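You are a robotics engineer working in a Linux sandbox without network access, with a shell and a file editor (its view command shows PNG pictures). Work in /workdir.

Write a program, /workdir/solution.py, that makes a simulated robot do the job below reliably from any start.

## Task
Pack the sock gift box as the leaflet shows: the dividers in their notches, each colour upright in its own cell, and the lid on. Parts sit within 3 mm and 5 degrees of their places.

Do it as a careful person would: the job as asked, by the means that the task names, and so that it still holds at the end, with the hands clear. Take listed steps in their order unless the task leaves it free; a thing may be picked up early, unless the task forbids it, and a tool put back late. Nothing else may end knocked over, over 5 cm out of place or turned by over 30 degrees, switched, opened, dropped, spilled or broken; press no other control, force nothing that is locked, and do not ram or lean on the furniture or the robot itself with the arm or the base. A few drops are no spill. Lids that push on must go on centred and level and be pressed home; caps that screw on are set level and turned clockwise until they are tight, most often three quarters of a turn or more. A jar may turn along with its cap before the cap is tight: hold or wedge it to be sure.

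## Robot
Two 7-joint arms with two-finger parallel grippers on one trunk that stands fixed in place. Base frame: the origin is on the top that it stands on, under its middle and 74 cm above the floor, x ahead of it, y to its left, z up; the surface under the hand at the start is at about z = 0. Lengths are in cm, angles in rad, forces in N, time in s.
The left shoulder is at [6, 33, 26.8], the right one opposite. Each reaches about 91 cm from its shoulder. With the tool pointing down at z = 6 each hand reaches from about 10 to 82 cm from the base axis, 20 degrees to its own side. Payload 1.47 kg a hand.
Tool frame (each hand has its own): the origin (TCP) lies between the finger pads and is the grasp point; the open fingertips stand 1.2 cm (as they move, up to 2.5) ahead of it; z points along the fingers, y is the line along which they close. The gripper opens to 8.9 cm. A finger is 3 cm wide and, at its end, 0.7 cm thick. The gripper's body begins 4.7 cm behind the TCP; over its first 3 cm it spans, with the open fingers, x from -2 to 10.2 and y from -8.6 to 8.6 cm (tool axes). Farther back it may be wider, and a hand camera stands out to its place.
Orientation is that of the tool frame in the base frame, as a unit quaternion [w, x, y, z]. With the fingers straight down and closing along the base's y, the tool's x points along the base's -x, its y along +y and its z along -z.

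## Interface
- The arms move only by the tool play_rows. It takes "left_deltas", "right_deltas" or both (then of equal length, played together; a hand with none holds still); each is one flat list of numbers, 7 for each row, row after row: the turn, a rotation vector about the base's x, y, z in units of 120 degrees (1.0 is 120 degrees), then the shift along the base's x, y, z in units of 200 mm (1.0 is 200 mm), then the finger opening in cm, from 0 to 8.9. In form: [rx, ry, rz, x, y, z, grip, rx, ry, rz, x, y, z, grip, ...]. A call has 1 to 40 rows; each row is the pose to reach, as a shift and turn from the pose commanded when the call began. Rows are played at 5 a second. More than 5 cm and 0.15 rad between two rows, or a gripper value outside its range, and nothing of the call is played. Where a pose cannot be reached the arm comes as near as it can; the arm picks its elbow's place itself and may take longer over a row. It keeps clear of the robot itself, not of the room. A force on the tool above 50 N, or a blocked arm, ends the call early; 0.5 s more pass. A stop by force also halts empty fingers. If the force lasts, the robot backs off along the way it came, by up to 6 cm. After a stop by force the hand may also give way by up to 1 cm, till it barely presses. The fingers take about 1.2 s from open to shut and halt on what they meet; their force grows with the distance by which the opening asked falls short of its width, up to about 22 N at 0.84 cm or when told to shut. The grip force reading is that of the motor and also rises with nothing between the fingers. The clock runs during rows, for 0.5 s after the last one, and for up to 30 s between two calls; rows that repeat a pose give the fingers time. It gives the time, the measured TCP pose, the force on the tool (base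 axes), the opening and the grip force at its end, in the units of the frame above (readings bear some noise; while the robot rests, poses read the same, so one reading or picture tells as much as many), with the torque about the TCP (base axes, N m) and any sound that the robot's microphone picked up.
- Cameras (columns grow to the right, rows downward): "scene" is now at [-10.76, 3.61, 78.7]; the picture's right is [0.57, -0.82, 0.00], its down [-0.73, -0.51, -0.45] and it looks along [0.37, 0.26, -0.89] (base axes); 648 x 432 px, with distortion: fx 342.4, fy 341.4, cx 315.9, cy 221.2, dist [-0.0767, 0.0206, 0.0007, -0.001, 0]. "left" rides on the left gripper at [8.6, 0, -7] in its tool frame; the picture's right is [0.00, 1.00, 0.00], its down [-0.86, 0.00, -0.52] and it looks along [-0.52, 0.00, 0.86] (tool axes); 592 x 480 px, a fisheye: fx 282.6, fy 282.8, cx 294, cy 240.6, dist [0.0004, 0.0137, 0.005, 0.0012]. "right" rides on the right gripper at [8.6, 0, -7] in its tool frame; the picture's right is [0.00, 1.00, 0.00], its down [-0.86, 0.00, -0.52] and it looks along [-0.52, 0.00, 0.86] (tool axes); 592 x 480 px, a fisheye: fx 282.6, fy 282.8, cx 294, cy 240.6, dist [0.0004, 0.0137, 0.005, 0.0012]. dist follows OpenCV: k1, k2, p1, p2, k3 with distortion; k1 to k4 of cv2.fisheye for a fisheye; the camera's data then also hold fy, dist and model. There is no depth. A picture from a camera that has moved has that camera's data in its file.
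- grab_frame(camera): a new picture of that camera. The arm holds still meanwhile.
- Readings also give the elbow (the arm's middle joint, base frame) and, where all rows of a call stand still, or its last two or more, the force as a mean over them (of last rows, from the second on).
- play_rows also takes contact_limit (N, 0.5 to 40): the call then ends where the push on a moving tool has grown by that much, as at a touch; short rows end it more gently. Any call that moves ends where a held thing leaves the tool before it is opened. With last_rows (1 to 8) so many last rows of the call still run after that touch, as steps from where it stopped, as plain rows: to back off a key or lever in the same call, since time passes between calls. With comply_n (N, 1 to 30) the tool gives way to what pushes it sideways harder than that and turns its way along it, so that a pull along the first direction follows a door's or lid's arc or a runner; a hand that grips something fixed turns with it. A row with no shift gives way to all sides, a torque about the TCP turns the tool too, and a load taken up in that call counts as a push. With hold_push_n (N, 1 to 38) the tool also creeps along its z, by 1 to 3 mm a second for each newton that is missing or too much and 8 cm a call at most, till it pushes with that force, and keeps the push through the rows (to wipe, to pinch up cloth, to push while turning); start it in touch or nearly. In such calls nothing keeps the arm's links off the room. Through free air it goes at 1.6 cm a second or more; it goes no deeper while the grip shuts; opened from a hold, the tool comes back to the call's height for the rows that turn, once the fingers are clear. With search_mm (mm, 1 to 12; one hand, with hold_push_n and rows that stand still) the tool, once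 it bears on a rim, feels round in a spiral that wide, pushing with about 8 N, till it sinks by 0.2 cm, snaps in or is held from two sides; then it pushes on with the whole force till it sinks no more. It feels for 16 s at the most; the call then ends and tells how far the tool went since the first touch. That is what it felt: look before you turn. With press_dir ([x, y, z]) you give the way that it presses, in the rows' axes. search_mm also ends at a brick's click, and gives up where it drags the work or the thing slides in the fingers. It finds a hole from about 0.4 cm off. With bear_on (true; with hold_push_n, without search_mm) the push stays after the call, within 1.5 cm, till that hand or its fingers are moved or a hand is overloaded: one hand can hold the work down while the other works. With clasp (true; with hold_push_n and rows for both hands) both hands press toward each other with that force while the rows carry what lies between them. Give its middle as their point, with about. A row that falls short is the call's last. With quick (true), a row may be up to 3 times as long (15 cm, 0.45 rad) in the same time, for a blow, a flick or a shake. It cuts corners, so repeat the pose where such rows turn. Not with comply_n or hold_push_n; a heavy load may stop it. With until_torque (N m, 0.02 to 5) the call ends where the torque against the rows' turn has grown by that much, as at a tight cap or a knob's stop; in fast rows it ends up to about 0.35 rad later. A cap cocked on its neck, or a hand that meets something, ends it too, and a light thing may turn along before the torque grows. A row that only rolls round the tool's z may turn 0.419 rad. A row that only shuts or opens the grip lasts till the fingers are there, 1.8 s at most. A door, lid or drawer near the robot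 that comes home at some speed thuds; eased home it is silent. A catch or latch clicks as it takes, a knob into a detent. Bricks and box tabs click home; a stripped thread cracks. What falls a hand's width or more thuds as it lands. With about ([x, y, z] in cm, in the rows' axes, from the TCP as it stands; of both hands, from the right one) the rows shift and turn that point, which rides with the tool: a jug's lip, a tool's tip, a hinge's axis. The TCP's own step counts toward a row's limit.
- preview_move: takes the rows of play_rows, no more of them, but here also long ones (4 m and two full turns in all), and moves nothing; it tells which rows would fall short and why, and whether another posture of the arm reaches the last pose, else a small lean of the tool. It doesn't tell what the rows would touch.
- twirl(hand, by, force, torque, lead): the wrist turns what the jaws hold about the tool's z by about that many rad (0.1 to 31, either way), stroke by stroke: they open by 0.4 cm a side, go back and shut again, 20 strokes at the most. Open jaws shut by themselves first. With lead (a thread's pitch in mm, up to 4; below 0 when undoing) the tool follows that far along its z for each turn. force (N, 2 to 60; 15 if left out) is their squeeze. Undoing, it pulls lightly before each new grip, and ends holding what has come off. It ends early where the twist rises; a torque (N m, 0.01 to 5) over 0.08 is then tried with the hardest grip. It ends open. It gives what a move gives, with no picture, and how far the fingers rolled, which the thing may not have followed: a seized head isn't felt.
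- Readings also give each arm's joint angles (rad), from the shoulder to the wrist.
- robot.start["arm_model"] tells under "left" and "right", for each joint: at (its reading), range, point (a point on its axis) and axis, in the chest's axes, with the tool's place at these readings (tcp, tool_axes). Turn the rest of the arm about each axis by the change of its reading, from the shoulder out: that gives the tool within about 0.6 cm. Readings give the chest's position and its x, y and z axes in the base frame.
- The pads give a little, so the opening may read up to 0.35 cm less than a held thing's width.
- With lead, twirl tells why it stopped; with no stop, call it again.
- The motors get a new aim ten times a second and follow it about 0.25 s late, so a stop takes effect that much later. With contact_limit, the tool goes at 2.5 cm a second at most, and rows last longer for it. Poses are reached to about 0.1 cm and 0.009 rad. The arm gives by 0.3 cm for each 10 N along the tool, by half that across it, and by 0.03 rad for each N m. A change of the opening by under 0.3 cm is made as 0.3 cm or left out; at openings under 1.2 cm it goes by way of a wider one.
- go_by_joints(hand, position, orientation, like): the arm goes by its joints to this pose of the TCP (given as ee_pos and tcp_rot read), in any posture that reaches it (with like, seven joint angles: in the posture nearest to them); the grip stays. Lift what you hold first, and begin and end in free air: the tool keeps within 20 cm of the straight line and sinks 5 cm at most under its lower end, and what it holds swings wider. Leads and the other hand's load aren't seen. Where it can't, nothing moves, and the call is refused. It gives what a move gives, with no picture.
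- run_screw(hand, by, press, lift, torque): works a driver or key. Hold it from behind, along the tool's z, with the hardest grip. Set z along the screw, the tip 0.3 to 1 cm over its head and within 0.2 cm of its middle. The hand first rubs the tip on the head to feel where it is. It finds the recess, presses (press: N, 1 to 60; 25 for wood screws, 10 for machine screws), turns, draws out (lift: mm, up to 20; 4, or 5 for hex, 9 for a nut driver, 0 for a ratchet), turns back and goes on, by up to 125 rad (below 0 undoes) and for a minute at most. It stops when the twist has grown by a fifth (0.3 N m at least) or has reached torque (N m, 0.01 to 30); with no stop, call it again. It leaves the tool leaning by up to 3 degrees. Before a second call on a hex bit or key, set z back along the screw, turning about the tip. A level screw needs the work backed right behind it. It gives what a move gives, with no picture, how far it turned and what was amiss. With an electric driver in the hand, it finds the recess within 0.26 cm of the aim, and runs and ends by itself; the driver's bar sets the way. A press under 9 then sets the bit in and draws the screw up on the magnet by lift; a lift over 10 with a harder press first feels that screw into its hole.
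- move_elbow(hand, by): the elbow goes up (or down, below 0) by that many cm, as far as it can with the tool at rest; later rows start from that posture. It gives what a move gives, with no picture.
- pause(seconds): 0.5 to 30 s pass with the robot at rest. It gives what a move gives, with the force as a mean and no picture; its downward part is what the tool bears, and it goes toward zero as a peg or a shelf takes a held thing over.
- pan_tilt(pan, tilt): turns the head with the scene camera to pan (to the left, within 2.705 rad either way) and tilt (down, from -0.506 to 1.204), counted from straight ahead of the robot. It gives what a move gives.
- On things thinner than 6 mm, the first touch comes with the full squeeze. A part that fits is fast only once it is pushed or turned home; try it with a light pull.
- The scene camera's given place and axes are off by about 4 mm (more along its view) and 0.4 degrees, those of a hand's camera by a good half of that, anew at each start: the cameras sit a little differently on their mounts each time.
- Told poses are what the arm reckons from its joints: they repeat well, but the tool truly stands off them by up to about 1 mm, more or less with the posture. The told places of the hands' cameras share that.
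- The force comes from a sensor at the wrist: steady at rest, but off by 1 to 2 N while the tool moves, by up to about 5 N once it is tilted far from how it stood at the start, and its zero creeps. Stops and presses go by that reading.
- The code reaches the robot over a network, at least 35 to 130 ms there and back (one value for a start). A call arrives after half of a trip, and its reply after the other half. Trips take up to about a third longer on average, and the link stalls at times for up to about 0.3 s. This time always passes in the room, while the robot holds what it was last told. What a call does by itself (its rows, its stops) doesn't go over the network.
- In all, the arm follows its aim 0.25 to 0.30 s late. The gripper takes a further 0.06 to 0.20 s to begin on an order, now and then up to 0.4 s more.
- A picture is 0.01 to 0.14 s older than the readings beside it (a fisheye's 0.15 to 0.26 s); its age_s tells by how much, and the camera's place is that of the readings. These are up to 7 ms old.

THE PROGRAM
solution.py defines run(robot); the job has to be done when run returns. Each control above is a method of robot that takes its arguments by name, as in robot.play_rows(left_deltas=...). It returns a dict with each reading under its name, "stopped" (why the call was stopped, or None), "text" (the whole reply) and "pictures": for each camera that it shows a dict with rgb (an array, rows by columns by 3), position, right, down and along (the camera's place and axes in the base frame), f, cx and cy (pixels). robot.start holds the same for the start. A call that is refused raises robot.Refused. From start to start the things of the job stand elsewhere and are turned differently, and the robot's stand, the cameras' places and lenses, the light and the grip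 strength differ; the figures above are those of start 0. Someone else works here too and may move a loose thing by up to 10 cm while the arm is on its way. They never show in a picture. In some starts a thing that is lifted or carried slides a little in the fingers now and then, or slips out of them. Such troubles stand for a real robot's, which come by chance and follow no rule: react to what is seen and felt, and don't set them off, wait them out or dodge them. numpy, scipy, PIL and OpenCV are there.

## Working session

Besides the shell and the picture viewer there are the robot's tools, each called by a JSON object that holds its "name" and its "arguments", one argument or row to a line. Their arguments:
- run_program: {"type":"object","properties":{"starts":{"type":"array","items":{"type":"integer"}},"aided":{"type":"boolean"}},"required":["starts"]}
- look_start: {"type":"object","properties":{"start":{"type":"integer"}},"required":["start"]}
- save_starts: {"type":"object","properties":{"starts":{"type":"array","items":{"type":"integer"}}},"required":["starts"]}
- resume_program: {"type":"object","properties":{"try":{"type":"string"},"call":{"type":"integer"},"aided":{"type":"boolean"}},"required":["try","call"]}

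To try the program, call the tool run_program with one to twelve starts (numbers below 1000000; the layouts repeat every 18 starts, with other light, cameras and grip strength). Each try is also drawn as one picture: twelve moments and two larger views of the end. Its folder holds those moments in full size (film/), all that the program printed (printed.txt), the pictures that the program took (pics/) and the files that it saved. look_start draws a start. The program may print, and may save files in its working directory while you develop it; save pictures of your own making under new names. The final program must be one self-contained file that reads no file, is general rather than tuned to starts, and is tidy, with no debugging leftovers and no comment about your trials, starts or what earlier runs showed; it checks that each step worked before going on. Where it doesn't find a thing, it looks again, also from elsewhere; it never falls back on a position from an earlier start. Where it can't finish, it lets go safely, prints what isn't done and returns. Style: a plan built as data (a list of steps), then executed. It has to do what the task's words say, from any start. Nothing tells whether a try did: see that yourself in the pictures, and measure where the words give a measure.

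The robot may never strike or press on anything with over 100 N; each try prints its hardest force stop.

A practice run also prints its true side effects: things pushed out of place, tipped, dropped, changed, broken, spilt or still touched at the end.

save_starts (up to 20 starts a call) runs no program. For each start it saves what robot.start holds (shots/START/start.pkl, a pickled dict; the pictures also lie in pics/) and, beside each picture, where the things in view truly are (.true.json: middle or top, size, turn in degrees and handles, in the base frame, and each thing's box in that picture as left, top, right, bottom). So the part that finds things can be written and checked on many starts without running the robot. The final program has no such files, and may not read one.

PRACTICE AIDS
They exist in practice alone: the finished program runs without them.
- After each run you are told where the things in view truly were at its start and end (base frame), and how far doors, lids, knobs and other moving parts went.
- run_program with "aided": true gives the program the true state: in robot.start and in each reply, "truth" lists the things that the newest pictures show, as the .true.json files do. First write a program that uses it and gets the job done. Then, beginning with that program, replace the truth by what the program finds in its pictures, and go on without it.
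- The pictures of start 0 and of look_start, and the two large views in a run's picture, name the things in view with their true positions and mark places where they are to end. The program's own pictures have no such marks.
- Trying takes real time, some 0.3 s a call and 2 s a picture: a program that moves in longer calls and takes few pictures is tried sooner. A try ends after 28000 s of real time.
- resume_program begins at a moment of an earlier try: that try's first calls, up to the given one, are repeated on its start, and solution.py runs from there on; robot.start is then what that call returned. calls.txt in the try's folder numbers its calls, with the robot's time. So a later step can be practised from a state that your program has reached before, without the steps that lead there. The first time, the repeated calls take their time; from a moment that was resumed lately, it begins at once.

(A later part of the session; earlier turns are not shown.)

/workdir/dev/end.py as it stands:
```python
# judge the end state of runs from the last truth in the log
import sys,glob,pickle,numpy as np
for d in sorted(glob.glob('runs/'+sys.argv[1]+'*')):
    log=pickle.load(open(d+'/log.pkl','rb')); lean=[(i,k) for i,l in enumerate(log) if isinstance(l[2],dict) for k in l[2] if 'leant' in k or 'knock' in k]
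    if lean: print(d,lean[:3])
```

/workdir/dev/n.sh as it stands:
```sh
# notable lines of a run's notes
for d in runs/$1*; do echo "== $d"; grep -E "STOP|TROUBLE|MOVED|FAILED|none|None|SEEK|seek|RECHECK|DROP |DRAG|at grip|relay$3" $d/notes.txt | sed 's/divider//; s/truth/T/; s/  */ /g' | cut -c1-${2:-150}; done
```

{"name": "run_program", "arguments": {
  "starts": [20,27,29,32,49,50,51,52],
  "aided": true
}}

```text
start 20: the program ran to its end; ended at 794 s after 401 calls; force stops 0; side effects: none; picture: runs/025_start20/film.png
truly, at the start (base frame, cm): sock box middle [22.9, 26.6, 2.2], turned -79.0 degrees; long divider middle [37.7, 56.5, 3.1], turned -90.0 degrees; short divider middle [27.5, 56.5, 3.1], turned -90.0 degrees; short divider middle [30.9, 56.5, 3.1], turned -90.0 degrees; short divider middle [34.3, 56.5, 3.1], turned -90.0 degrees; red sock roll middle [39.7, -10.8, 3.1], turned -105.0 degrees; orange sock roll middle [25.5, -13.0, 3.1], turned -80.0 degrees; yellow sock roll middle [40.3, -2.3, 3.1], turned 14.0 degrees; green sock roll middle [16.9, 8.9, 3.1], turned 74.0 degrees; white sock roll middle [30.4, 7.5, 3.1], turned 98.0 degrees; blue sock roll middle [38.8, 6.5, 3.1], turned 161.0 degrees; pink sock roll middle [11.8, -1.3, 3.1], turned -153.0 degrees; purple sock roll middle [23.6, -4.4, 3.1], turned -151.0 degrees; sock box lid middle [42.3, 26.2, 3.2], turned -93.0 degrees; leaflet middle [62.4, 25.0, 13.3], turned -90.0 degrees; slotted block middle [32.6, 56.5, 1.2], turned -90.0 degrees
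truly, at the end (base frame, cm): sock box middle [24.1, 26.5, 2.2], turned -75.0 degrees; long divider middle [38.2, 53.3, 4.2], turned -90.0 degrees; short divider middle [27.5, 56.5, 3.1], turned -90.0 degrees; short divider middle [25.9, 24.1, 2.3], turned -75.0 degrees; short divider middle [34.3, 56.5, 3.1], turned -90.0 degrees; red sock roll middle [39.7, -10.8, 3.1], turned -105.0 degrees; orange sock roll middle [25.5, -13.0, 3.1], turned -80.0 degrees; yellow sock roll middle [40.3, -2.3, 3.1], turned 14.0 degrees; green sock roll middle [16.9, 8.9, 3.1], turned 74.0 degrees; white sock roll middle [30.4, 7.5, 3.1], turned 98.0 degrees; blue sock roll middle [38.8, 6.5, 3.1], turned 161.0 degrees; pink sock roll middle [11.8, -1.3, 3.1], turned -153.0 degrees; purple sock roll middle [23.6, -4.4, 3.1], turned -151.0 degrees; sock box lid middle [42.3, 26.2, 3.2], turned -93.0 degrees; slotted block middle [32.6, 56.5, 1.2], turned -90.0 degrees; taped stock carton middle [58.0, -26.0, 6.5], turned -88.0 degrees
FAILED
cpu 57

start 27: the program ran to its end; ended at 684 s after 367 calls; force stops 0; side effects: none; picture: runs/025_start27/film.png
truly, at the start (base frame, cm): sock box middle [24.8, 21.5, 2.2], turned -91.0 degrees; long divider middle [33.2, 49.3, 3.1], turned -117.0 degrees; short divider middle [24.0, 53.9, 3.1], turned -117.0 degrees; short divider middle [27.1, 52.3, 3.1], turned -117.0 degrees; short divider middle [30.1, 50.8, 3.1], turned -117.0 degrees; red sock roll middle [30.3, -16.5, 3.1], turned -116.0 degrees; orange sock roll middle [19.0, -14.9, 3.1], turned -44.0 degrees; yellow sock roll middle [38.8, -6.8, 3.1], turned 6.0 degrees; green sock roll middle [21.8, 3.0, 3.1], turned 63.0 degrees; white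 sock roll middle [30.0, 1.5, 3.1], turned 98.0 degrees; blue sock roll middle [41.7, 1.5, 3.1], turned 149.0 degrees; pink sock roll middle [18.4, -6.0, 3.1], turned -131.0 degrees; purple sock roll middle [27.7, -7.8, 3.1], turned -108.0 degrees; sock box lid middle [41.8, 19.9, 3.2], turned -83.0 degrees; leaflet middle [62.6, 18.1, 13.3], turned -90.0 degrees; taped stock carton middle [58.0, -31.0, 6.5], turned -88.0 degrees
truly, at the end (base frame, cm): sock box middle [23.7, 21.4, 2.2], turned -91.0 degrees; long divider middle [23.7, 21.4, 2.3], turned -91.0 degrees; short divider middle [23.8, 21.4, 2.3], turned 179.0 degrees; short divider middle [23.6, 15.7, 2.3], turned 179.0 degrees; short divider middle [23.8, 27.2, 2.3], turned 178.0 degrees; red sock roll middle [30.3, -16.5, 3.1], turned -116.0 degrees; orange sock roll middle [19.0, -14.9, 3.1], turned -44.0 degrees; yellow sock roll middle [38.8, -6.8, 3.1], turned 6.0 degrees; green sock roll middle [21.8, 3.0, 3.1], turned 63.0 degrees; white sock roll middle [30.0, 1.5, 3.1], turned 98.0 degrees; blue sock roll middle [41.7, 1.5, 3.1], turned 149.0 degrees; pink sock roll middle [18.4, -6.0, 3.1], turned -131.0 degrees; purple sock roll middle [27.7, -7.8, 3.1], turned -108.0 degrees; sock box lid middle [41.8, 19.9, 3.2], turned -83.0 degrees; slotted block middle [28.3, 51.7, 1.2], turned -117.0 degrees; taped stock carton middle [58.0, -31.0, 6.5], turned -88.0 degrees
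cpu 29

start 29: the program ran to its end; ended at 742 s after 313 calls; force stops 0; side effects: none; picture: runs/025_start29/film.png
truly, at the start (base frame, cm): sock box middle [22.2, 21.9, 2.2], turned -80.0 degrees; long divider middle [25.8, 50.7, 3.1], turned -105.0 degrees; short divider middle [16.0, 53.4, 3.1], turned -105.0 degrees; short divider middle [19.2, 52.5, 3.1], turned -105.0 degrees; short divider middle [22.5, 51.6, 3.1], turned -105.0 degrees; red sock roll middle [33.5, -15.6, 3.1], turned -114.0 degrees; orange sock roll middle [9.8, -2.6, 3.1], turned -10.0 degrees; yellow sock roll middle [46.2, 4.7, 3.1], turned -15.0 degrees; green sock roll middle [21.8, 3.0, 3.1], turned 28.0 degrees; white sock roll middle [30.4, 4.1, 3.1], turned 94.0 degrees; blue sock roll middle [45.7, 12.9, 3.1], turned 131.0 degrees; pink sock roll middle [19.0, -5.1, 3.1], turned 177.0 degrees; purple sock roll middle [35.6, -3.6, 3.1], turned -138.0 degrees; sock box lid middle [40.1, 30.6, 3.2], turned -92.0 degrees; taped stock carton middle [58.0, -31.0, 6.5], turned -88.0 degrees; slotted block middle [20.9, 52.1, 1.2], turned -105.0 degrees
truly, at the end (base frame, cm): sock box middle [23.4, 20.0, 2.2], turned -83.0 degrees; long divider middle [23.4, 20.0, 2.3], turned 97.0 degrees; short divider middle [23.5, 20.1, 2.3], turned -173.0 degrees; short divider middle [22.7, 25.8, 2.3], turned 8.0 degrees; short divider middle [24.1, 14.2, 2.3], turned -173.0 degrees; red sock roll middle [33.5, -15.6, 3.1], turned -114.0 degrees; orange sock roll middle [9.8, -2.6, 3.1], turned -10.0 degrees; yellow sock roll middle [46.2, 4.7, 3.1], turned -15.0 degrees; green sock roll middle [21.8, 3.0, 3.1], turned 28.0 degrees; white sock roll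 middle [30.4, 4.1, 3.1], turned 94.0 degrees; blue sock roll middle [45.7, 12.9, 3.1], turned 131.0 degrees; pink sock roll middle [19.0, -5.1, 3.1], turned 177.0 degrees; purple sock roll middle [35.6, -3.6, 3.1], turned -138.0 degrees; sock box lid middle [40.1, 30.6, 3.2], turned -92.0 degrees; slotted block middle [21.1, 52.0, 1.2], turned -105.0 degrees; taped stock carton middle [58.0, -31.0, 6.5], turned -88.0 degrees
cpu 32

start 32: the program ran to its end; ended at 1351 s after 661 calls; force stops 0; side effects: none; picture: runs/025_start32/film.png
truly, at the start (base frame, cm): sock box middle [26.9, 30.0, 2.2], turned -88.0 degrees; long divider middle [26.5, 55.2, 3.1], turned -125.0 degrees; short divider middle [18.1, 61.0, 3.1], turned -125.0 degrees; short divider middle [20.9, 59.1, 3.1], turned -125.0 degrees; short divider middle [23.7, 57.1, 3.1], turned -125.0 degrees; red sock roll middle [35.8, -5.3, 3.1], turned -70.0 degrees; orange sock roll middle [20.7, -6.8, 3.1], turned -54.0 degrees; yellow sock roll middle [46.9, 7.2, 3.1], turned -18.0 degrees; green sock roll middle [10.8, 20.2, 3.1], turned 36.0 degrees; white sock roll middle [24.3, 11.3, 3.1], turned 95.0 degrees; blue sock roll middle [39.0, 8.6, 3.1], turned 137.0 degrees; pink sock roll middle [10.7, 3.8, 3.1], turned -174.0 degrees; purple sock roll middle [22.2, 4.3, 3.1], turned -84.0 degrees; sock box lid middle [42.5, 32.0, 3.2], turned -90.0 degrees; slotted block middle [22.3, 58.1, 1.2], turned -125.0 degrees; leaflet middle [60.7, 35.0, 13.3], turned -88.0 degrees
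truly, at the end (base frame, cm): sock box middle [26.9, 30.0, 2.2], turned -88.0 degrees; long divider middle [30.4, 38.3, 6.3], turned 145.0 degrees; short divider middle [18.1, 61.0, 3.1], turned -125.0 degrees; short divider middle [20.9, 59.1, 3.1], turned -125.0 degrees; short divider middle [23.7, 57.1, 3.1], turned -125.0 degrees; red sock roll middle [35.8, -5.3, 3.1], turned -70.0 degrees; orange sock roll middle [20.7, -6.8, 3.1], turned -54.0 degrees; yellow sock roll middle [46.9, 7.2, 3.1], turned -18.0 degrees; green sock roll middle [10.8, 20.2, 3.1], turned 36.0 degrees; white sock roll middle [24.3, 11.3, 3.1], turned 95.0 degrees; blue sock roll middle [39.0, 8.6, 3.1], turned 137.0 degrees; pink sock roll middle [10.7, 3.8, 3.1], turned -174.0 degrees; purple sock roll middle [22.2, 4.3, 3.1], turned -84.0 degrees; sock box lid middle [42.5, 32.0, 3.2], turned -90.0 degrees; slotted block middle [22.3, 58.1, 1.2], turned -125.0 degrees; taped stock carton middle [58.0, -21.0, 6.5], turned -88.0 degrees
FAILED
cpu 235

start 49: the program ran to its end; ended at 590 s after 334 calls; force stops 0; side effects: none; picture: runs/025_start49/film.png
truly, at the start (base frame, cm): sock box middle [25.5, 28.3, 2.2], turned -84.0 degrees; long divider middle [33.7, 56.6, 3.1], turned -84.0 degrees; short divider middle [23.5, 55.6, 3.1], turned -84.0 degrees; short divider middle [26.9, 55.9, 3.1], turned -84.0 degrees; short divider middle [30.3, 56.3, 3.1], turned -84.0 degrees; red sock roll middle [33.8, -10.5, 3.1], turned -83.0 degrees; orange sock roll middle [22.6, -9.6, 3.1], turned -13.0 degrees; yellow sock roll middle [41.2, -3.0, 3.1], turned 0.0 degrees; green sock roll middle [15.7, 5.6, 3.1], turned 81.0 degrees; white sock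 roll middle [26.4, 7.3, 3.1], turned 80.0 degrees; blue sock roll middle [40.1, 9.5, 3.1], turned 150.0 degrees; pink sock roll middle [18.7, -1.6, 3.1], turned 169.0 degrees; purple sock roll middle [32.9, -2.8, 3.1], turned -105.0 degrees; sock box lid middle [43.7, 28.2, 3.2], turned -90.0 degrees; leaflet middle [61.7, 25.1, 13.3], turned -91.0 degrees; slotted block middle [28.6, 56.1, 1.2], turned -84.0 degrees
truly, at the end (base frame, cm): sock box middle [24.5, 27.8, 2.2], turned -85.0 degrees; long divider middle [24.6, 27.8, 2.3], turned -85.0 degrees; short divider middle [24.6, 27.8, 2.3], turned -175.0 degrees; short divider middle [24.1, 33.5, 2.3], turned 5.0 degrees; short divider middle [25.1, 22.0, 2.3], turned -174.0 degrees; red sock roll middle [33.8, -10.5, 3.1], turned -83.0 degrees; orange sock roll middle [22.6, -9.6, 3.1], turned -13.0 degrees; yellow sock roll middle [41.2, -3.0, 3.1], turned 0.0 degrees; green sock roll middle [15.7, 5.6, 3.1], turned 81.0 degrees; white sock roll middle [26.4, 7.3, 3.1], turned 80.0 degrees; blue sock roll middle [40.1, 9.5, 3.1], turned 150.0 degrees; pink sock roll middle [18.7, -1.6, 3.1], turned 169.0 degrees; purple sock roll middle [32.9, -2.8, 3.1], turned -105.0 degrees; sock box lid middle [43.7, 28.2, 3.2], turned -90.0 degrees; slotted block middle [28.3, 56.1, 1.2], turned -84.0 degrees; taped stock carton middle [58.0, -26.0, 6.5], turned -88.0 degrees
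cpu 26

start 50: the program ran to its end; ended at 1099 s after 646 calls; force stops 1, the hardest at 50 N; side effects: none; picture: runs/025_start50/film.png
truly, at the start (base frame, cm): sock box middle [26.9, 30.0, 2.2], turned -88.0 degrees; long divider middle [26.5, 55.2, 3.1], turned -125.0 degrees; short divider middle [18.1, 61.0, 3.1], turned -125.0 degrees; short divider middle [20.9, 59.1, 3.1], turned -125.0 degrees; short divider middle [23.7, 57.1, 3.1], turned -125.0 degrees; red sock roll middle [35.8, -5.3, 3.1], turned -70.0 degrees; orange sock roll middle [20.7, -6.8, 3.1], turned -54.0 degrees; yellow sock roll middle [46.9, 7.2, 3.1], turned -18.0 degrees; green sock roll middle [10.8, 20.2, 3.1], turned 36.0 degrees; white sock roll middle [24.3, 11.3, 3.1], turned 95.0 degrees; blue sock roll middle [39.0, 8.6, 3.1], turned 137.0 degrees; pink sock roll middle [10.7, 3.8, 3.1], turned -174.0 degrees; purple sock roll middle [22.2, 4.3, 3.1], turned -84.0 degrees; sock box lid middle [42.5, 32.0, 3.2], turned -90.0 degrees; leaflet middle [60.7, 34.9, 13.3], turned -88.0 degrees; slotted block middle [22.3, 58.1, 1.2], turned -125.0 degrees
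truly, at the end (base frame, cm): sock box middle [26.1, 29.7, 2.2], turned -88.0 degrees; long divider middle [26.1, 29.7, 2.3], turned 92.0 degrees; short divider middle [26.3, 23.9, 2.3], turned -177.0 degrees; short divider middle [13.7, 63.8, 0.2], turned -127.0 degrees; short divider middle [26.1, 29.8, 2.3], turned -177.0 degrees; red sock roll middle [35.8, -5.3, 3.1], turned -70.0 degrees; orange sock roll middle [20.7, -6.8, 3.1], turned -54.0 degrees; yellow sock roll middle [46.9, 7.2, 3.1], turned -18.0 degrees; green sock roll middle [10.8, 20.2, 3.1], turned 36.0 degrees; white sock roll middle [24.3, 11.3, 3.1], turned 95.0 degrees; blue sock roll middle [39.0, 8.6, 3.1], turned 137.0 degrees; pink sock roll middle [10.7, 3.8, 3.1], turned -174.0 degrees; purple sock roll middle [22.2, 4.3, 3.1], turned -84.0 degrees; sock box lid middle [42.5, 32.0, 3.2], turned -90.0 degrees; slotted block middle [22.2, 58.1, 1.2], turned -124.0 degrees; taped stock carton middle [58.0, -21.0, 6.5], turned -88.0 degrees
FAILED
cpu 64

start 51: the program ran to its end; ended at 1134 s after 491 calls; force stops 0; side effects: none; picture: runs/025_start51/film.png
truly, at the start (base frame, cm): sock box middle [23.7, 19.5, 2.2], turned -86.0 degrees; long divider middle [21.2, 46.4, 3.1], turned -98.0 degrees; short divider middle [11.1, 47.9, 3.1], turned -98.0 degrees; short divider middle [14.5, 47.4, 3.1], turned -98.0 degrees; short divider middle [17.8, 46.9, 3.1], turned -98.0 degrees; red sock roll middle [33.9, -14.6, 3.1], turned -61.0 degrees; orange sock roll middle [8.2, -5.9, 3.1], turned -19.0 degrees; yellow sock roll middle [38.2, -6.6, 3.1], turned 3.0 degrees; green sock roll middle [21.4, 1.6, 3.1], turned 57.0 degrees; white sock roll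 middle [29.7, 2.5, 3.1], turned 95.0 degrees; blue sock roll middle [38.6, 6.0, 3.1], turned 166.0 degrees; pink sock roll middle [22.1, -10.2, 3.1], turned -175.0 degrees; purple sock roll middle [30.3, -6.0, 3.1], turned -116.0 degrees; sock box lid middle [41.0, 23.2, 3.2], turned -90.0 degrees; leaflet middle [61.3, 20.2, 13.3], turned -89.0 degrees; slotted block middle [16.2, 47.2, 1.2], turned -98.0 degrees
truly, at the end (base frame, cm): sock box middle [23.5, 18.8, 2.2], turned -85.0 degrees; long divider middle [23.5, 18.8, 2.3], turned 95.0 degrees; short divider middle [23.6, 18.8, 2.3], turned -175.0 degrees; short divider middle [24.0, 13.1, 2.3], turned -175.0 degrees; short divider middle [23.0, 24.6, 2.3], turned -175.0 degrees; red sock roll middle [33.9, -14.6, 3.1], turned -61.0 degrees; orange sock roll middle [8.2, -5.9, 3.1], turned -19.0 degrees; yellow sock roll middle [38.2, -6.6, 3.1], turned 3.0 degrees; green sock roll middle [21.4, 1.6, 3.1], turned 57.0 degrees; white sock roll middle [29.7, 2.5, 3.1], turned 95.0 degrees; blue sock roll middle [38.6, 6.0, 3.1], turned 166.0 degrees; pink sock roll middle [22.1, -10.2, 3.1], turned -175.0 degrees; purple sock roll middle [30.3, -6.0, 3.1], turned -116.0 degrees; sock box lid middle [41.0, 23.2, 3.2], turned -90.0 degrees; slotted block middle [16.1, 47.2, 1.2], turned -99.0 degrees; taped stock carton middle [58.0, -31.0, 6.5], turned -88.0 degrees
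cpu 51

start 52: the program ran to its end; ended at 823 s after 362 calls; force stops 0; side effects: none; picture: runs/025_start52/film.png
truly, at the start (base frame, cm): sock box middle [23.9, 20.1, 2.2], turned -91.0 degrees; long divider middle [27.1, 45.8, 3.1], turned -82.0 degrees; short divider middle [17.0, 44.4, 3.1], turned -82.0 degrees; short divider middle [20.4, 44.9, 3.1], turned -82.0 degrees; short divider middle [23.7, 45.4, 3.1], turned -82.0 degrees; red sock roll middle [32.9, -18.4, 3.1], turned -77.0 degrees; orange sock roll middle [13.2, -3.3, 3.1], turned -58.0 degrees; yellow sock roll middle [46.0, -7.0, 3.1], turned 30.0 degrees; green sock roll middle [8.9, 10.1, 3.1], turned 27.0 degrees; white sock roll middle [22.6, 2.5, 3.1], turned 117.0 degrees; blue sock roll middle [38.0, 1.5, 3.1], turned 145.0 degrees; pink sock roll middle [21.2, -7.4, 3.1], turned 161.0 degrees; purple sock roll middle [30.3, -8.1, 3.1], turned -118.0 degrees; sock box lid middle [41.2, 19.4, 3.2], turned -96.0 degrees; leaflet middle [61.1, 20.6, 13.3], turned -87.0 degrees; taped stock carton middle [58.0, -31.0, 6.5], turned -88.0 degrees
truly, at the end (base frame, cm): sock box middle [23.0, 19.9, 2.2], turned -91.0 degrees; long divider middle [23.0, 19.9, 2.3], turned -91.0 degrees; short divider middle [23.0, 19.9, 2.3], turned 179.0 degrees; short divider middle [22.9, 14.1, 2.3], turned 179.0 degrees; short divider middle [23.2, 25.7, 2.3], turned -1.0 degrees; red sock roll middle [32.9, -18.4, 3.1], turned -77.0 degrees; orange sock roll middle [13.2, -3.3, 3.1], turned -58.0 degrees; yellow sock roll middle [46.0, -7.0, 3.1], turned 30.0 degrees; green sock roll middle [8.9, 10.1, 3.1], turned 27.0 degrees; white sock roll middle [22.6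, 2.5, 3.1], turned 117.0 degrees; blue sock roll middle [38.0, 1.5, 3.1], turned 145.0 degrees; pink sock roll middle [21.2, -7.4, 3.1], turned 161.0 degrees; purple sock roll middle [30.3, -8.1, 3.1], turned -118.0 degrees; sock box lid middle [41.2, 19.4, 3.2], turned -96.0 degrees; slotted block middle [22.5, 45.2, 1.2], turned -82.0 degrees; taped stock carton middle [58.0, -31.0, 6.5], turned -88.0 degrees
cpu 31
```

```bash
cd /workdir && python dev/end.py 025; for s in 20 32 50; do sh dev/n.sh 025_start$s 165 "|SLIP| cost " | grep -v "TROUBLE the .* slipped" | head -42; done
```

```text
== runs/025_start20
32 long left cost 0.7 
41 DROP long 1 1 [37.77, 44.87, 12.9]
42 SLIP long left [37.77 44.87 12.9 ]
63 seek 0.65 4784 [0.64 0.66]
63 SEEK long [37.77 44.87 12.9 ] (([53.77, 15.95, 2.07]), 28) T [([38.0, 53.4, 4.2], -89.0, 0)]
69 SEEK long [52.88 15.94 0.39] (([38.37, 54.36, 3.1 ]), 0) T []
73 long left cost 0.5 
85 IN HAND: none
91 STOPPED 1.63 (0, 0) 4
92 STOPPED 0.95 (0, 0) 7
95 IN HAND: none
95 TROUBLE the long cannot be made out in the hand
122 seek 0.55 9265 [0.55 0.55]
122 SEEK long [37.98 53.6 14.72] None T [([38.0, 53.2, 4.2], -89.0, 0)]
134 seek 0.48 2878 [0.45 0.29 0.6 0. 0.57]
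134 SEEK long [37.98 53.6 14.72] None T [([38.0, 53.2, 4.2], -89.0, 0)]
141 long left cost 0.4 
145 TROUBLE the long is not where it was
164 seek 0.62 4632 [0.61 0.63]
164 SEEK long [38.89 47.55 1.2 ] (([53.76, 15.86, 2.09]), 28) T [([38.0, 53.2, 4.2], -89.0, 0)]
170 SEEK long [52.87 15.86 0.41] (([30.91, 62.49, 3.1 ]), 0) T []
174 long left cost 0.4 
186 IN HAND: none
194 STOPPED 0.22 (0, 0) 7
200 check None
212 SEEK long [24.49 27.1 0.4 ] (([24.94, 25.44, 2.3 ]), 0) T []
215 long left cost 0.2 
227 IN HAND: none
240 check None
253 seek 0.21 84 [0.12 0.11 0.39]
253 SEEK long [24.98 27. 0.4 ] None T []
266 SEEK long [24.98 27. 0.4 ] (([39.04, 54.27, 3.1 ]), 0) T []
270 long left cost 0.3 
274 TROUBLE the long is not where it was
294 SEEK long [39.04 54.27 1.2 ] (([38.28, 59.29, 3.1 ]), 0) T [([38.1, 53.2, 4.2], -89.0, 0)]
297 long left cost 0.7 
310 IN HAND: none
316 STOPPED 1.57 (0, 0) 4
317 STOPPED 1.32 (0, 0) 7
320 IN HAND: none
320 TROUBLE the long cannot be made out in the hand
== runs/025_start32
33 long left cost 0.2 
42 DROP long 1 14 [28.29, 36.56, 12.27]
43 SLIP long left [28.29 36.56 12.27]
66 seek 0.39 1564 [0.28 0.52 0.37]
66 SEEK long [28.29 36.56 12.27] None T [([30.4, 38.3, 6.3], 145.0, 0)]
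79 seek 0.49 7002 [0.34 0.41 0.17 0.32 0.76 0.46]
79 SEEK long [28.29 36.56 12.27] None T [([30.4, 38.3, 6.3], 145.0, 0)]
101 seek 0.38 1762 [0.1 0.65 0.39]
101 SEEK long [28 30 0] None T [([30.4, 38.3, 6.3], 145.0, 0)]
114 seek 0.46 7978 [0.31 0.34 0.12 0.63 0. 0.57]
114 SEEK long [28 30 0] None T [([30.4, 38.3, 6.3], 145.0, 0)]
131 seek 0.50 7117 [0.37 0.63]
131 SEEK long [28 52 0] None T [([30.4, 38.3, 6.3], 145.0, 0)]
147 seek 0.45 277 [0.45 0.24 0.76 0.35]
147 SEEK long [28 52 0] None T [([30.4, 38.3, 6.3], 145.0, 0)]
160 seek 0.29 230 [0.17 0.15 0.55]
160 SEEK long [28 5 0] None T []
174 seek 0.45 2005 [0.37 0. 0.4 0.57 0. 0.47]
174 SEEK long [28 5 0] None T []
183 seek 0.26 185 [0.41 0.21 0.17]
183 SEEK long [ 28 -20 0] None T []
192 seek 0.29 1652 [0.01 0.11 0.43 0.23 0.27 0.21]
192 SEEK long [ 28 -20 0] None T []
192 TROUBLE the long was not found
219 seek 0.37 1745 [0.05 0.65 0.39]
219 SEEK long [28 30 0] None T [([30.4, 38.3, 6.3], 145.0, 0)]
232 seek 0.47 7767 [0.32 0.31 0.02 0.62 0. 0.62]
232 SEEK long [28 30 0] None T [([30.4, 38.3, 6.3], 145.0, 0)]
249 seek 0.56 6968 [0.52 0.59]
249 SEEK long [28 52 0] (([52.34, 25.46, 2.22]), 29) T [([30.4, 38.3, 6.3], 145.0, 0)]
256 seek 0.46 1510 [0.47 0.6 0.2 0.59]
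256 SEEK long [51.4 25.45 0.56] None T [([30.4, 38.3, 6.3], 145.0, 0)]
268 seek 0.27 231 [0.22 0.47 0.13]
268 SEEK long [28 5 0] None T []
282 seek 0.45 1984 [0.36 0. 0.4 0.57 0. 0.47]
282 SEEK long [28 5 0] None T []
291 seek 0.27 264 [0.44 0.18 0.21]
291 SEEK long [ 28 -20 0] None T []
300 seek 0.28 1693 [0.06 0.15 0.34 0.38 0.23 0.11]
300 SEEK long [ 28 -20 0] None T []
300 TROUBLE the long was not found
== runs/025_start50
33 long left cost 0.2 
41 DROP long 0 5 [25.25, 53.57, 12.29]
42 SLIP long left [25.25 53.57 12.29]
64 SEEK long [25.25 53.57 12.29] (([26.41, 55.23, 3.1 ]), 0) T [([26.4, 55.2, 3.1], -125.0, 0)]
68 long left cost 0.2 
97 short left cost 0.0 
106 DROP short 1 11 [29.7, 23.93, 11.99]
107 SLIP short left [29.7 23.93 11.99]
119 check None
131 seek 0.50 1457 [0.18 0.62 0.69]
131 SEEK short [29.7 23.93 11.99] None T [([29.5, 29.7, 4.6], -178.0, 7)]
144 SEEK short [29.7 23.93 11.99] (([26.4 , 30.08, 2.3 ]), 0) T [([29.5, 29.7, 4.6], -178.0, 7)]
148 short left cost 0.0 
152 TROUBLE the short is not where it was
170 seek 0.46 561 [0.71 0.36 0.3 ]
170 SEEK short [26.4 30.08 0.4 ] None T [([29.5, 29.7, 4.6], -178.0, 7)]
182 SEEK short [26.4 30.08 0.4 ] (([17.92, 60.96, 3.1 ]), 0) T [([29.5, 29.7, 4.6], -178.0, 7)]
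186 short left cost 0.1 
217 short left cost 0.0 
233 TROUBLE the left arm was stopped on its way
248 IN HAND: none
248 TROUBLE the short cannot be made out in the hand
276 SEEK short [22.42 61.55 18.48] (([23.03, 62.28, 3.1 ]), 0) T [([19.3, 61.6, 2.5], -125.0, 90), ([23.1, 62.3, 3.1], -125.0, 0)]
280 short left cost 0.0 
327 seek 0.41 1401 [-0. 0.57 0.65]
327 SEEK short [28 30 0] None T []
340 seek 0.53 7908 [ 0.57 0.3 -0.02 0.63 0. 0.62]
340 SEEK short [28 30 0] None T []
357 seek 0.86 17137 [0.79 0.93]
357 SEEK short [28 52 0] (([19.25, 61.59, 2.57]), 90) T [([19.3, 61.6, 2.5], -125.0, 90)]
373 seek 0.90 10454 [0.78 0.94 0.92 0.96]
373 SEEK short [20.8 60.5 2.57] (([19.27, 61.6 , 2.62]), 90) T [([19.3, 61.6, 2.5], -125.0, 90)]
377 short left cost 0.0 relay
384 SLIP short left [19.27 61.56 12.58]
404 seek 0.83 8450 [0.74 0.92]
404 SEEK short [19.27 61.56 12.58] (([14.79, 63.83, 0.26]), 90) T [([14.8, 63.8, 0.2], -127.0, 90)]
420 seek 0.89 7217 [0.73 0.92 0.92 0.98]
420 SEEK short [13.27 64.97 0.26] (([14.81, 63.85, 0.36]), 90) T [([14.8, 63.8, 0.2], -127.0, 90)]
422 DRAG [-2. 0.] left 0.0
442 seek 0.92 10810 [0.9 0.94]
442 SEEK short [12.78 63.85 2.71] (([13.65, 63.89, 0.21]), 90) T [([13.7, 63.8, 0.2], -127.0, 90)]
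```

```bash
cd /workdir; ls; wc -l src/*.py; cat build.sh; ls dev; ls -d runs/* 2>/dev/null | tail -8
```

```text
build.sh
dev
out
pics
runs
shots
solution.py
src
src_v1
src_v2
src_v3
src_v4
start0
  237 src/a_core.py
  165 src/b_fit.py
  428 src/c_parts.py
  162 src/d_arm.py
  599 src/e_pack.py
   57 src/z_dev.py
 1648 total
cat src/a_core.py src/b_fit.py src/c_parts.py src/d_arm.py src/e_pack.py $1 src/z_dev.py > solution.py
bd.py
bodygap.py
calls.py
drop.py
end.py
exp1.py
exp2.py
exp3.py
geo.py
kin.py
lib.py
lib0.py
m.py
mk.sh
mkd.sh
mm.py
mont.py
moves.py
n.sh
nom.py
q.py
reach.py
slips.py
sub.py
t1.py
t2.py
t_find.py
tcal.py
tfind.py
tr.py
tseek.py
runs/025_start20
runs/025_start27
runs/025_start29
runs/025_start32
runs/025_start49
runs/025_start50
runs/025_start51
runs/025_start52
```

```bash
cd /workdir; cat src/a_core.py src/b_fit.py
```

```text
import itertools

import cv2
import numpy as np
from scipy.spatial.transform import Rotation

# ---------------------------------------------------------------- geometry

X, Y, Z = np.eye(3)


def unit(v):
    return v / np.maximum(np.linalg.norm(v, axis=-1, keepdims=True), 1e-9)


def wrap(angle, period=2 * np.pi):
    return (angle + period / 2) % period - period / 2


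def pose(shift=(0, 0, 0), turn=(0, 0, 0)):
    """A 4 x 4 pose from a shift and a rotation vector."""
    T = np.eye(4)
    T[:3, :3] = cv2.Rodrigues(np.array(turn, float))[0]
    T[:3, 3] = shift
    return T


def flat(x, y, z=0.0, yaw=0.0):
    return pose((x, y, z), (0, 0, yaw))


def inverse(T):
    return np.linalg.inv(T)


def place(T, points):
    return np.asarray(points, float) @ T[:3, :3].T + T[:3, 3]


def place_all(poses, points):
    """The points as each of many poses places them."""
    return points @ poses[:, :3, :3].transpose(0, 2, 1) + poses[:, None, :3, 3]


def changed(T, frame, changes):
    """T shifted and turned in that frame by each row of `changes`."""
    steps = np.tile(np.eye(4), (len(changes), 1, 1))
    steps[:, :3, 3], steps[:, :3, :3] = changes[:, :3], Rotation.from_rotvec(changes[:, 3:]).as_matrix()
    return frame @ steps @ inverse(frame) @ T


def turn_of(T):
    return Rotation.from_matrix(T[:3, :3]).as_rotvec()


def yaw_of(T):
    return np.arctan2(T[1, 0], T[0, 0])


def tilt_of(T):
    """The angle between T's z axis and straight up."""
    return np.arccos(np.clip(T[2, 2], -1, 1))


def raised(T, by):
    return pose((0, 0, by)) @ T


def backed(T, by):
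    return T @ pose((0, 0, -by))


def apart(A, B):
    """Distance (cm) and angle (rad) between two poses."""
    return np.linalg.norm(A[:3, 3] - B[:3, 3]), np.linalg.norm(turn_of(A @ inverse(B)))


def turned_alike(A, B):
    return (A[:3, :3] * B[:3, :3]).sum() > 1 + 2 * np.cos(0.4)


def between(A, B, share):
    change = inverse(A) @ B
    return A @ pose(share * change[:3, 3], share * turn_of(change))


def tool_down(x, y, z, heading=0.0, lean=0.0):
    """Fingers down; the hand camera looks along the heading, and the fingers lean that way."""
    return flat(x, y, z, heading) @ pose(turn=(0, np.pi - lean, 0))


def level_grid(height, step, centre=(25, 20), half=(33, 56)):
    """Points of a level plane, by default over the table in front of the robot; rows run along x, columns along y."""
    xs, ys = (c + step * np.arange(-round(h / step), round(h / step) + 1) for c, h in zip(centre, half))
    return np.stack(np.meshgrid(xs, ys, [height], indexing="ij"), -1)[:, :, 0]


GROUND = level_grid(0, 1)


def on_map(values, points):
    """What a map laid out like GROUND holds under these points."""
    cells = np.int32(np.round(points[:, :2] - GROUND[0, 0, :2]))
    return values[tuple(np.clip(cells, 0, np.subtract(values.shape, 1)).T)]


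# ------------------------------------------------------------ the hand (cm, tool frame)

WIDE = 8.9      # the widest opening
WRIST = 25.0    # how far the wrist lies behind the grasp point
CLEAR = 17.0    # at this height of the grasp point, the fingers pass over everything


def lattice(*axes):
    return np.array(list(itertools.product(*axes)), float)


def fingertip(opening):
    return 2.5 - 1.3 * (max(opening, 0) / WIDE) ** 2.5


def finger_pieces(opening):
    """Points on the convex pieces of both fingers: tip, shank and link."""
    tip, inner, across = fingertip(opening), opening / 2, (-1.5, 0, 1.5)
    pieces = [lattice(across, (inner, inner + 0.7), (tip, tip - 0.9, tip - 1.7)),
              lattice(across, (inner, inner + 1.15), (tip - 1.7, tip - 3.3, tip - 5)),
              np.vstack([lattice(across, (inner + 0.3, inner + 1.9), [tip - 4.5]),
                         lattice(across, (inner + 0.3, max(5.5, inner + 4)), [-4.7])])]
    return [piece * [1, side, 1] for piece in pieces for side in (1, -1)]


HAND_BODY = np.vstack([lattice((-2, 2), (-8.6, -4, 0, 4, 8.6), (-4.7, -7.7)), lattice((6, 10.2), (-2.5, 2.5), (-4.7, -9)),
                       lattice((-4, 4), (-4, 4), (-10, -17, -WRIST))])


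# ------------------------------------------------------------------ pictures


class Eye:
    """What is learnt about one camera: how it sits on its mount and how it shows the table."""

    def __init__(self):
        self.mount = np.zeros(6)
        self.table = None


class View:
    """One picture. Its colours are taken relative to the table's, which cancels light and colour cast."""

    def __init__(self, picture, eye, fingers=()):
        self.lens, self.eye, self.on_hand = picture, eye, picture["model"] == "fisheye"
        self.told = np.eye(4)
        axes = np.array([picture["right"], picture["down"], picture["along"]], float).T
        self.told[:3, :3] = Rotation.from_matrix(axes).as_matrix()
        self.told[:3, 3] = picture["position"]
        raw = cv2.GaussianBlur(picture["rgb"].astype(np.float32), (0, 0), 0.6) + 1
        self.shows = self._unhidden(raw.shape[:2], fingers)
        self.rgb = raw / self._table_colour(raw)
        self.tone = self._tone(self.rgb)
        bright = np.log(self.rgb.sum(-1))
        self.relief = (bright - cv2.GaussianBlur(bright, (0, 0), 3)) * self.shows

    def _unhidden(self, shape, fingers):
        """1 where the picture shows the room, 0 where it shows the camera's own hand or the rim of its lens."""
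        shows = np.ones(shape, np.float32)
        for piece in fingers:
            cv2.fillConvexPoly(shows, cv2.convexHull(np.int32(self.project(piece).round())), 0)
        if self.on_hand:
            rows, columns = np.indices(shape)
            shows[np.hypot(columns - self.lens["cx"], rows - self.lens["cy"]) > 1.08 * self.lens["f"]] = 0
            shows[rows > self.lens["cy"] + 0.6 * self.lens["f"]] = 0
        return cv2.erode(shows, np.ones((7, 7)), borderValue=0)

    @staticmethod
    def _tone(rgb):
        """Log ratios red : green and green : blue, and log brightness."""
        r, g, b = np.moveaxis(np.log(rgb), -1, 0)
        return np.stack([r - g, g - b, (r + g + b) / 3], -1)

    def _table_colour(self, raw):
        eye = self.eye
        seen = self.at(raw, level_grid(0, 0.5, (28, 20), (26, 46))).reshape(-1, 3)
        seen = seen[seen.min(1) > 8]
        hue = self._tone(seen)[:, :2]
        if eye.table is None:
            browns = np.arange(0.12, 0.6, 0.02)
            count = cv2.GaussianBlur(np.histogram2d(*hue.T, bins=[browns, browns])[0], (0, 0), 1)
            commonest = browns[list(np.unravel_index(count.argmax(), count.shape))] + 0.01
            eye.table = np.median(seen[np.abs(hue - commonest).max(1) < 0.05], 0)
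        bare = seen[np.abs(hue - self._tone(eye.table)[:2]).max(1) < 0.06]
        gain = np.median(bare.sum(1)) / eye.table.sum() if len(bare) > 200 else 1.0
        return (eye.table * gain).astype(np.float32)

    def camera(self, mount=None):
        mount = self.eye.mount if mount is None else mount
        return self.told @ pose(mount[:3], mount[3:])

    def position(self):
        return self.camera()[:3, 3]

    def project(self, points, camera=None):
        camera = self.camera() if camera is None else camera
        x, y, z = np.moveaxis((points - camera[:3, 3]) @ camera[:3, :3], -1, 0)
        lens = self.lens
        k = lens["dist"]
        if lens["model"] == "fisheye":
            r = np.maximum(np.hypot(x, y), 1e-9)
            t = np.minimum(np.arctan2(r, z), 1.5)
            s = t * (1 + t ** 2 * (k[0] + t ** 2 * (k[1] + t ** 2 * (k[2] + t ** 2 * k[3])))) / r
            u, v = x * s, y * s
        else:
            a, b = x / np.maximum(z, 1e-3), y / np.maximum(z, 1e-3)
            r2 = np.minimum(a * a + b * b, 3.0)
            s = 1 + r2 * (k[0] + r2 * (k[1] + r2 * k[4]))
            u = a * s + 2 * k[2] * a * b + k[3] * (r2 + 2 * a * a)
            v = b * s + k[2] * (r2 + 2 * b * b) + 2 * k[3] * a * b
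        return np.stack([lens["f"] * u + lens["cx"], lens["fy"] * v + lens["cy"]], -1)

    @staticmethod
    def sample(image, pixels):
        grid = np.clip(pixels, -9, 2000).astype(np.float32)
        grid = grid.reshape(-1, pixels.shape[-2], 2)
        out = cv2.remap(image, grid, None, cv2.INTER_LINEAR)
        return out.reshape(pixels.shape[:-1] + image.shape[2:])

    def at(self, image, points):
        """The image's values where these points of the room show."""
        return self.sample(image, self.project(points))

    def from_above(self, image, height, step):
        """The image laid onto the level plane at that height."""
        return self.at(image, level_grid(height, step))

    def like(self, colour):
        """How well each pixel matches a colour, from 0 to 1."""
        mean, spread = TONES[colour]
        return self.shows * np.exp(-(((self.tone - np.float32(mean)) / np.float32(spread)) ** 2).sum(-1) ** 2 / 4)


# -------------------------------------------------- fitting outlines to pictures
# An outline is an array (n, 3, 3): points on edges, each with a neighbour along
# its edge and a neighbour just outside the face that the edge bounds.


def edge(a, b, outward, step=0.35):
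    a, b = np.array(a, float), np.array(b, float)
    n = max(2, int(np.linalg.norm(b - a) / step))
    points = a + (np.arange(n)[:, None] + 0.5) / n * (b - a)
    return np.stack([points, points + 0.05 * unit(b - a), points + 0.05 * np.array(outward, float)], 1)


def strip(a, b, width, step=0.35):
    """Both long edges of a level strip."""
    a, b = np.array(a, float), np.array(b, float)
    side = np.cross(Z, unit(b - a))
    return np.concatenate([edge(a + s * width / 2 * side, b + s * width / 2 * side, s * side, step) for s in (1, -1)])


def crosswise(outline):
    """Which points lie on edges that do not run along x."""
    return np.abs(outline[:, 1, 0] - outline[:, 0, 0]) < 0.01


class Evidence:
    """An outline in one picture. `model(x)` gives the outline in the base frame and the camera's pose
    for the unknowns x. The grey `field` falls across the edges, by `contrast` at least."""

    def __init__(self, view, field, model, contrast=0.12):
        self.view, self.field, self.model, self.contrast = view, field, model, contrast

    def seek(self, x, reach):
        """Looks for each edge within `reach` pixels of where x puts it."""
        at, along, out = np.moveaxis(self.view.project(*self.model(x)), 1, 0)
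        along = unit(along - at)
        normal = along[:, ::-1] * [1, -1]
        self.normal = normal * np.where(((out - at) * normal).sum(1) < 0, -1, 1)[:, None]
        steps = np.arange(-reach - 1.5, reach + 1.6, 0.5)
        line = at[:, None] + steps[:, None] * self.normal[:, None]
        values = sum(self.view.sample(self.field, line + s * along[:, None]) for s in (-1, 0, 1)) / 3
        fall, steps = values[:, :-4] - values[:, 4:], steps[2:-2]
        peak = (fall[:, 1:-1] >= fall[:, :-2]) & (fall[:, 1:-1] > fall[:, 2:])
        strength = peak * np.minimum(fall[:, 1:-1], 4 * self.contrast)
        best = (strength / (1 + (steps[1:-1] / reach) ** 2)).argmax(1) + 1
        before, top, after = (fall[np.arange(len(at)), best + d] for d in (-1, 0, 1))
        offset = steps[best] + 0.25 * np.clip((after - before) / np.maximum(2 * top - before - after, 1e-6), -1, 1)
        self.inside = self.view.sample(self.view.shows, at) > 0.5
        self.found = self.inside & (strength[np.arange(len(at)), best - 1] > self.contrast)
        self.marks = at + offset[:, None] * self.normal

    def misses(self, x):
        outline, camera = self.model(x)
        return ((self.view.project(outline[:, 0], camera) - self.marks) * self.normal).sum(1)

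    def hits(self, x):
        return self.found & (np.abs(self.misses(x)) < 1.0)


def fit(evidence, spread, reaches=(7, 4, 2, 2), start=None):
    """The unknowns that lay all outlines onto their edges; `spread` is how far from zero each may well be."""
    spread = np.array(spread, float)
    x = np.zeros(len(spread)) if start is None else np.array(start, float)
    for reach in reaches:
        for e in evidence:
            e.seek(x, reach)
        found = np.concatenate([e.found for e in evidence])
        misses = lambda x: np.concatenate([e.misses(x) for e in evidence])[found]
        r = misses(x)
        slope = np.stack([(misses(x + d) - r) / 1e-4 for d in 1e-4 * np.eye(len(x))], 1)
        step = np.zeros(len(x))
        for scale in reach * np.array([0.6, 0.4, 0.3, 0.25, 0.25]):
            weighted = slope.T / (1 + ((r + slope @ step) / scale) ** 2) ** 2
            step = -np.linalg.solve(weighted @ slope + np.diag(spread ** -2), weighted @ r + x / spread ** 2)
        x = x + step
    return x


def align(edges, views, guess, frame, spread, starts=((0,) * 6,)):
    """The pose near the guess that suits the pictures best, and how well they bear it out, from 0 to 1.

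    The pose may shift and turn in `frame` by about `spread`. `edges(view, pose)` gives an outline and its field."""
    free = np.flatnonzero(spread)
    basis, spread = np.eye(6)[free], np.array(spread)[free]

    def moved(x):
        change = x @ basis
        return frame @ pose(change[:3], change[3:]) @ inverse(frame) @ guess

    def evidence_in(view, outline, field):
        return Evidence(view, field, lambda x: (place(moved(x), outline), view.camera()), 0.1)

    shown = [edges(view, guess) for view in views]
    evidence = [evidence_in(view, *both) for view, both in zip(views, shown)]
    across = np.concatenate([crosswise(outline) for outline, _ in shown])
    results = []
    for start in starts:
        x = fit(evidence, spread, (6, 4, 3, 2, 2), fit(evidence[:1], spread, (9, 5), basis @ start))
        hits, inside = np.concatenate([e.hits(x) for e in evidence]), np.concatenate([e.inside for e in evidence])
        sides, ends = (hits[m].sum() / max(inside[m].sum(), least) for m, least in ((~across, 20), (across, 8)))
        results.append((sides + ends / 2, moved(x), min(sides, 2.2 * ends) if across.any() else sides))
    return max(results, key=lambda result: result[0])[1:]


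def sweep(score, guess, frame, spans, steps):
    """The best pose and its score, on a grid of shifts and turns in that frame and then on finer ones round the best."""
    counts, steps = np.round(np.divide(spans, steps)), np.array(steps, float)
    for _ in range(3):
        poses = changed(guess, frame, lattice(*(step * np.arange(-n, n + 1) for n, step in zip(counts, steps))))
        scores = score(poses)
        guess, counts, steps = poses[scores.argmax()], np.minimum(counts, 3), steps / 2.5
    return guess, scores.max()


def evolve(score, poses):
    """The best pose and its score, found by scattering ever closer round the best of a crowd of poses."""
    chance = np.random.default_rng(0)
    for reach in np.geomspace(0.8, 0.04, 14):
        best = poses[np.argsort(score(poses))[-40:]]
        changes = chance.normal(size=(800, 6)) * chance.random((800, 6)) * reach * [2, 1, 1, 0.8, 0.25, 0.25]
        poses = np.concatenate([best, np.repeat(best, 20, 0) @ changed(np.eye(4), np.eye(4), changes)])
    scores = score(poses)
    return poses[scores.argmax()], scores.max()


def search(layers, free, pattern, size, step, yaws):
    """The best match of a pattern in images laid out by View.from_above, as a pose on the table and a score.

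    Only what a map marks as `free` counts. `pattern(u, v)` gives, for each image, its weights at points of
    its own frame within `size` of its middle."""
    layers = [layer * cv2.resize(np.float32(free), layer.shape[::-1]) for layer in layers]
    gx, gy, _ = np.moveaxis(level_grid(0, step, (0, 0), (size, size)), -1, 0)
    places, matches = level_grid(0, step).reshape(-1, 3), []
    for yaw in yaws:
        c, s = np.cos(yaw), np.sin(yaw)
        score = sum(cv2.filter2D(np.float32(layer), -1, np.float32(kernel), borderType=cv2.BORDER_CONSTANT)
                    for layer, kernel in zip(layers, pattern(c * gx + s * gy, c * gy - s * gx)))
        matches.append((flat(*places[score.argmax()], yaw), score.max()))
    return max(matches, key=lambda match: match[1])


def share(mask):
    """Weights that take the mean over a mask."""
    return mask / max(mask.sum(), 1e-6)


def off_rectangle(u, v, half_u, half_v):
    """Distance outside a rectangle, negative inside."""
    du, dv = np.abs(u) - half_u, np.abs(v) - half_v
    return np.hypot(np.maximum(du, 0), np.maximum(dv, 0)) + np.minimum(np.maximum(du, dv), 0)


def likeness(samples, reference):
    """Correlation of each set of samples (points by channels) with the reference."""
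    a, b = (s - s.mean(-2, keepdims=True) for s in (samples, reference))
    return (a * b).sum((-1, -2)) / np.sqrt((a * a).sum((-1, -2)) * (b * b).sum((-1, -2)) + 1e-6)


def thin_lines(view, field, height, step):
    """Where the field stands out in lines up to about 6 mm wide, seen from above."""
    fine = view.from_above(field, height, step / 3)
    lines = cv2.morphologyEx(fine, cv2.MORPH_TOPHAT, cv2.getStructuringElement(cv2.MORPH_ELLIPSE, (9, 9)))
    lines = cv2.dilate(np.clip(lines / 0.45, 0, 1), np.ones((3, 3)))
    return cv2.resize(lines, level_grid(height, step).shape[1::-1], interpolation=cv2.INTER_AREA)
```

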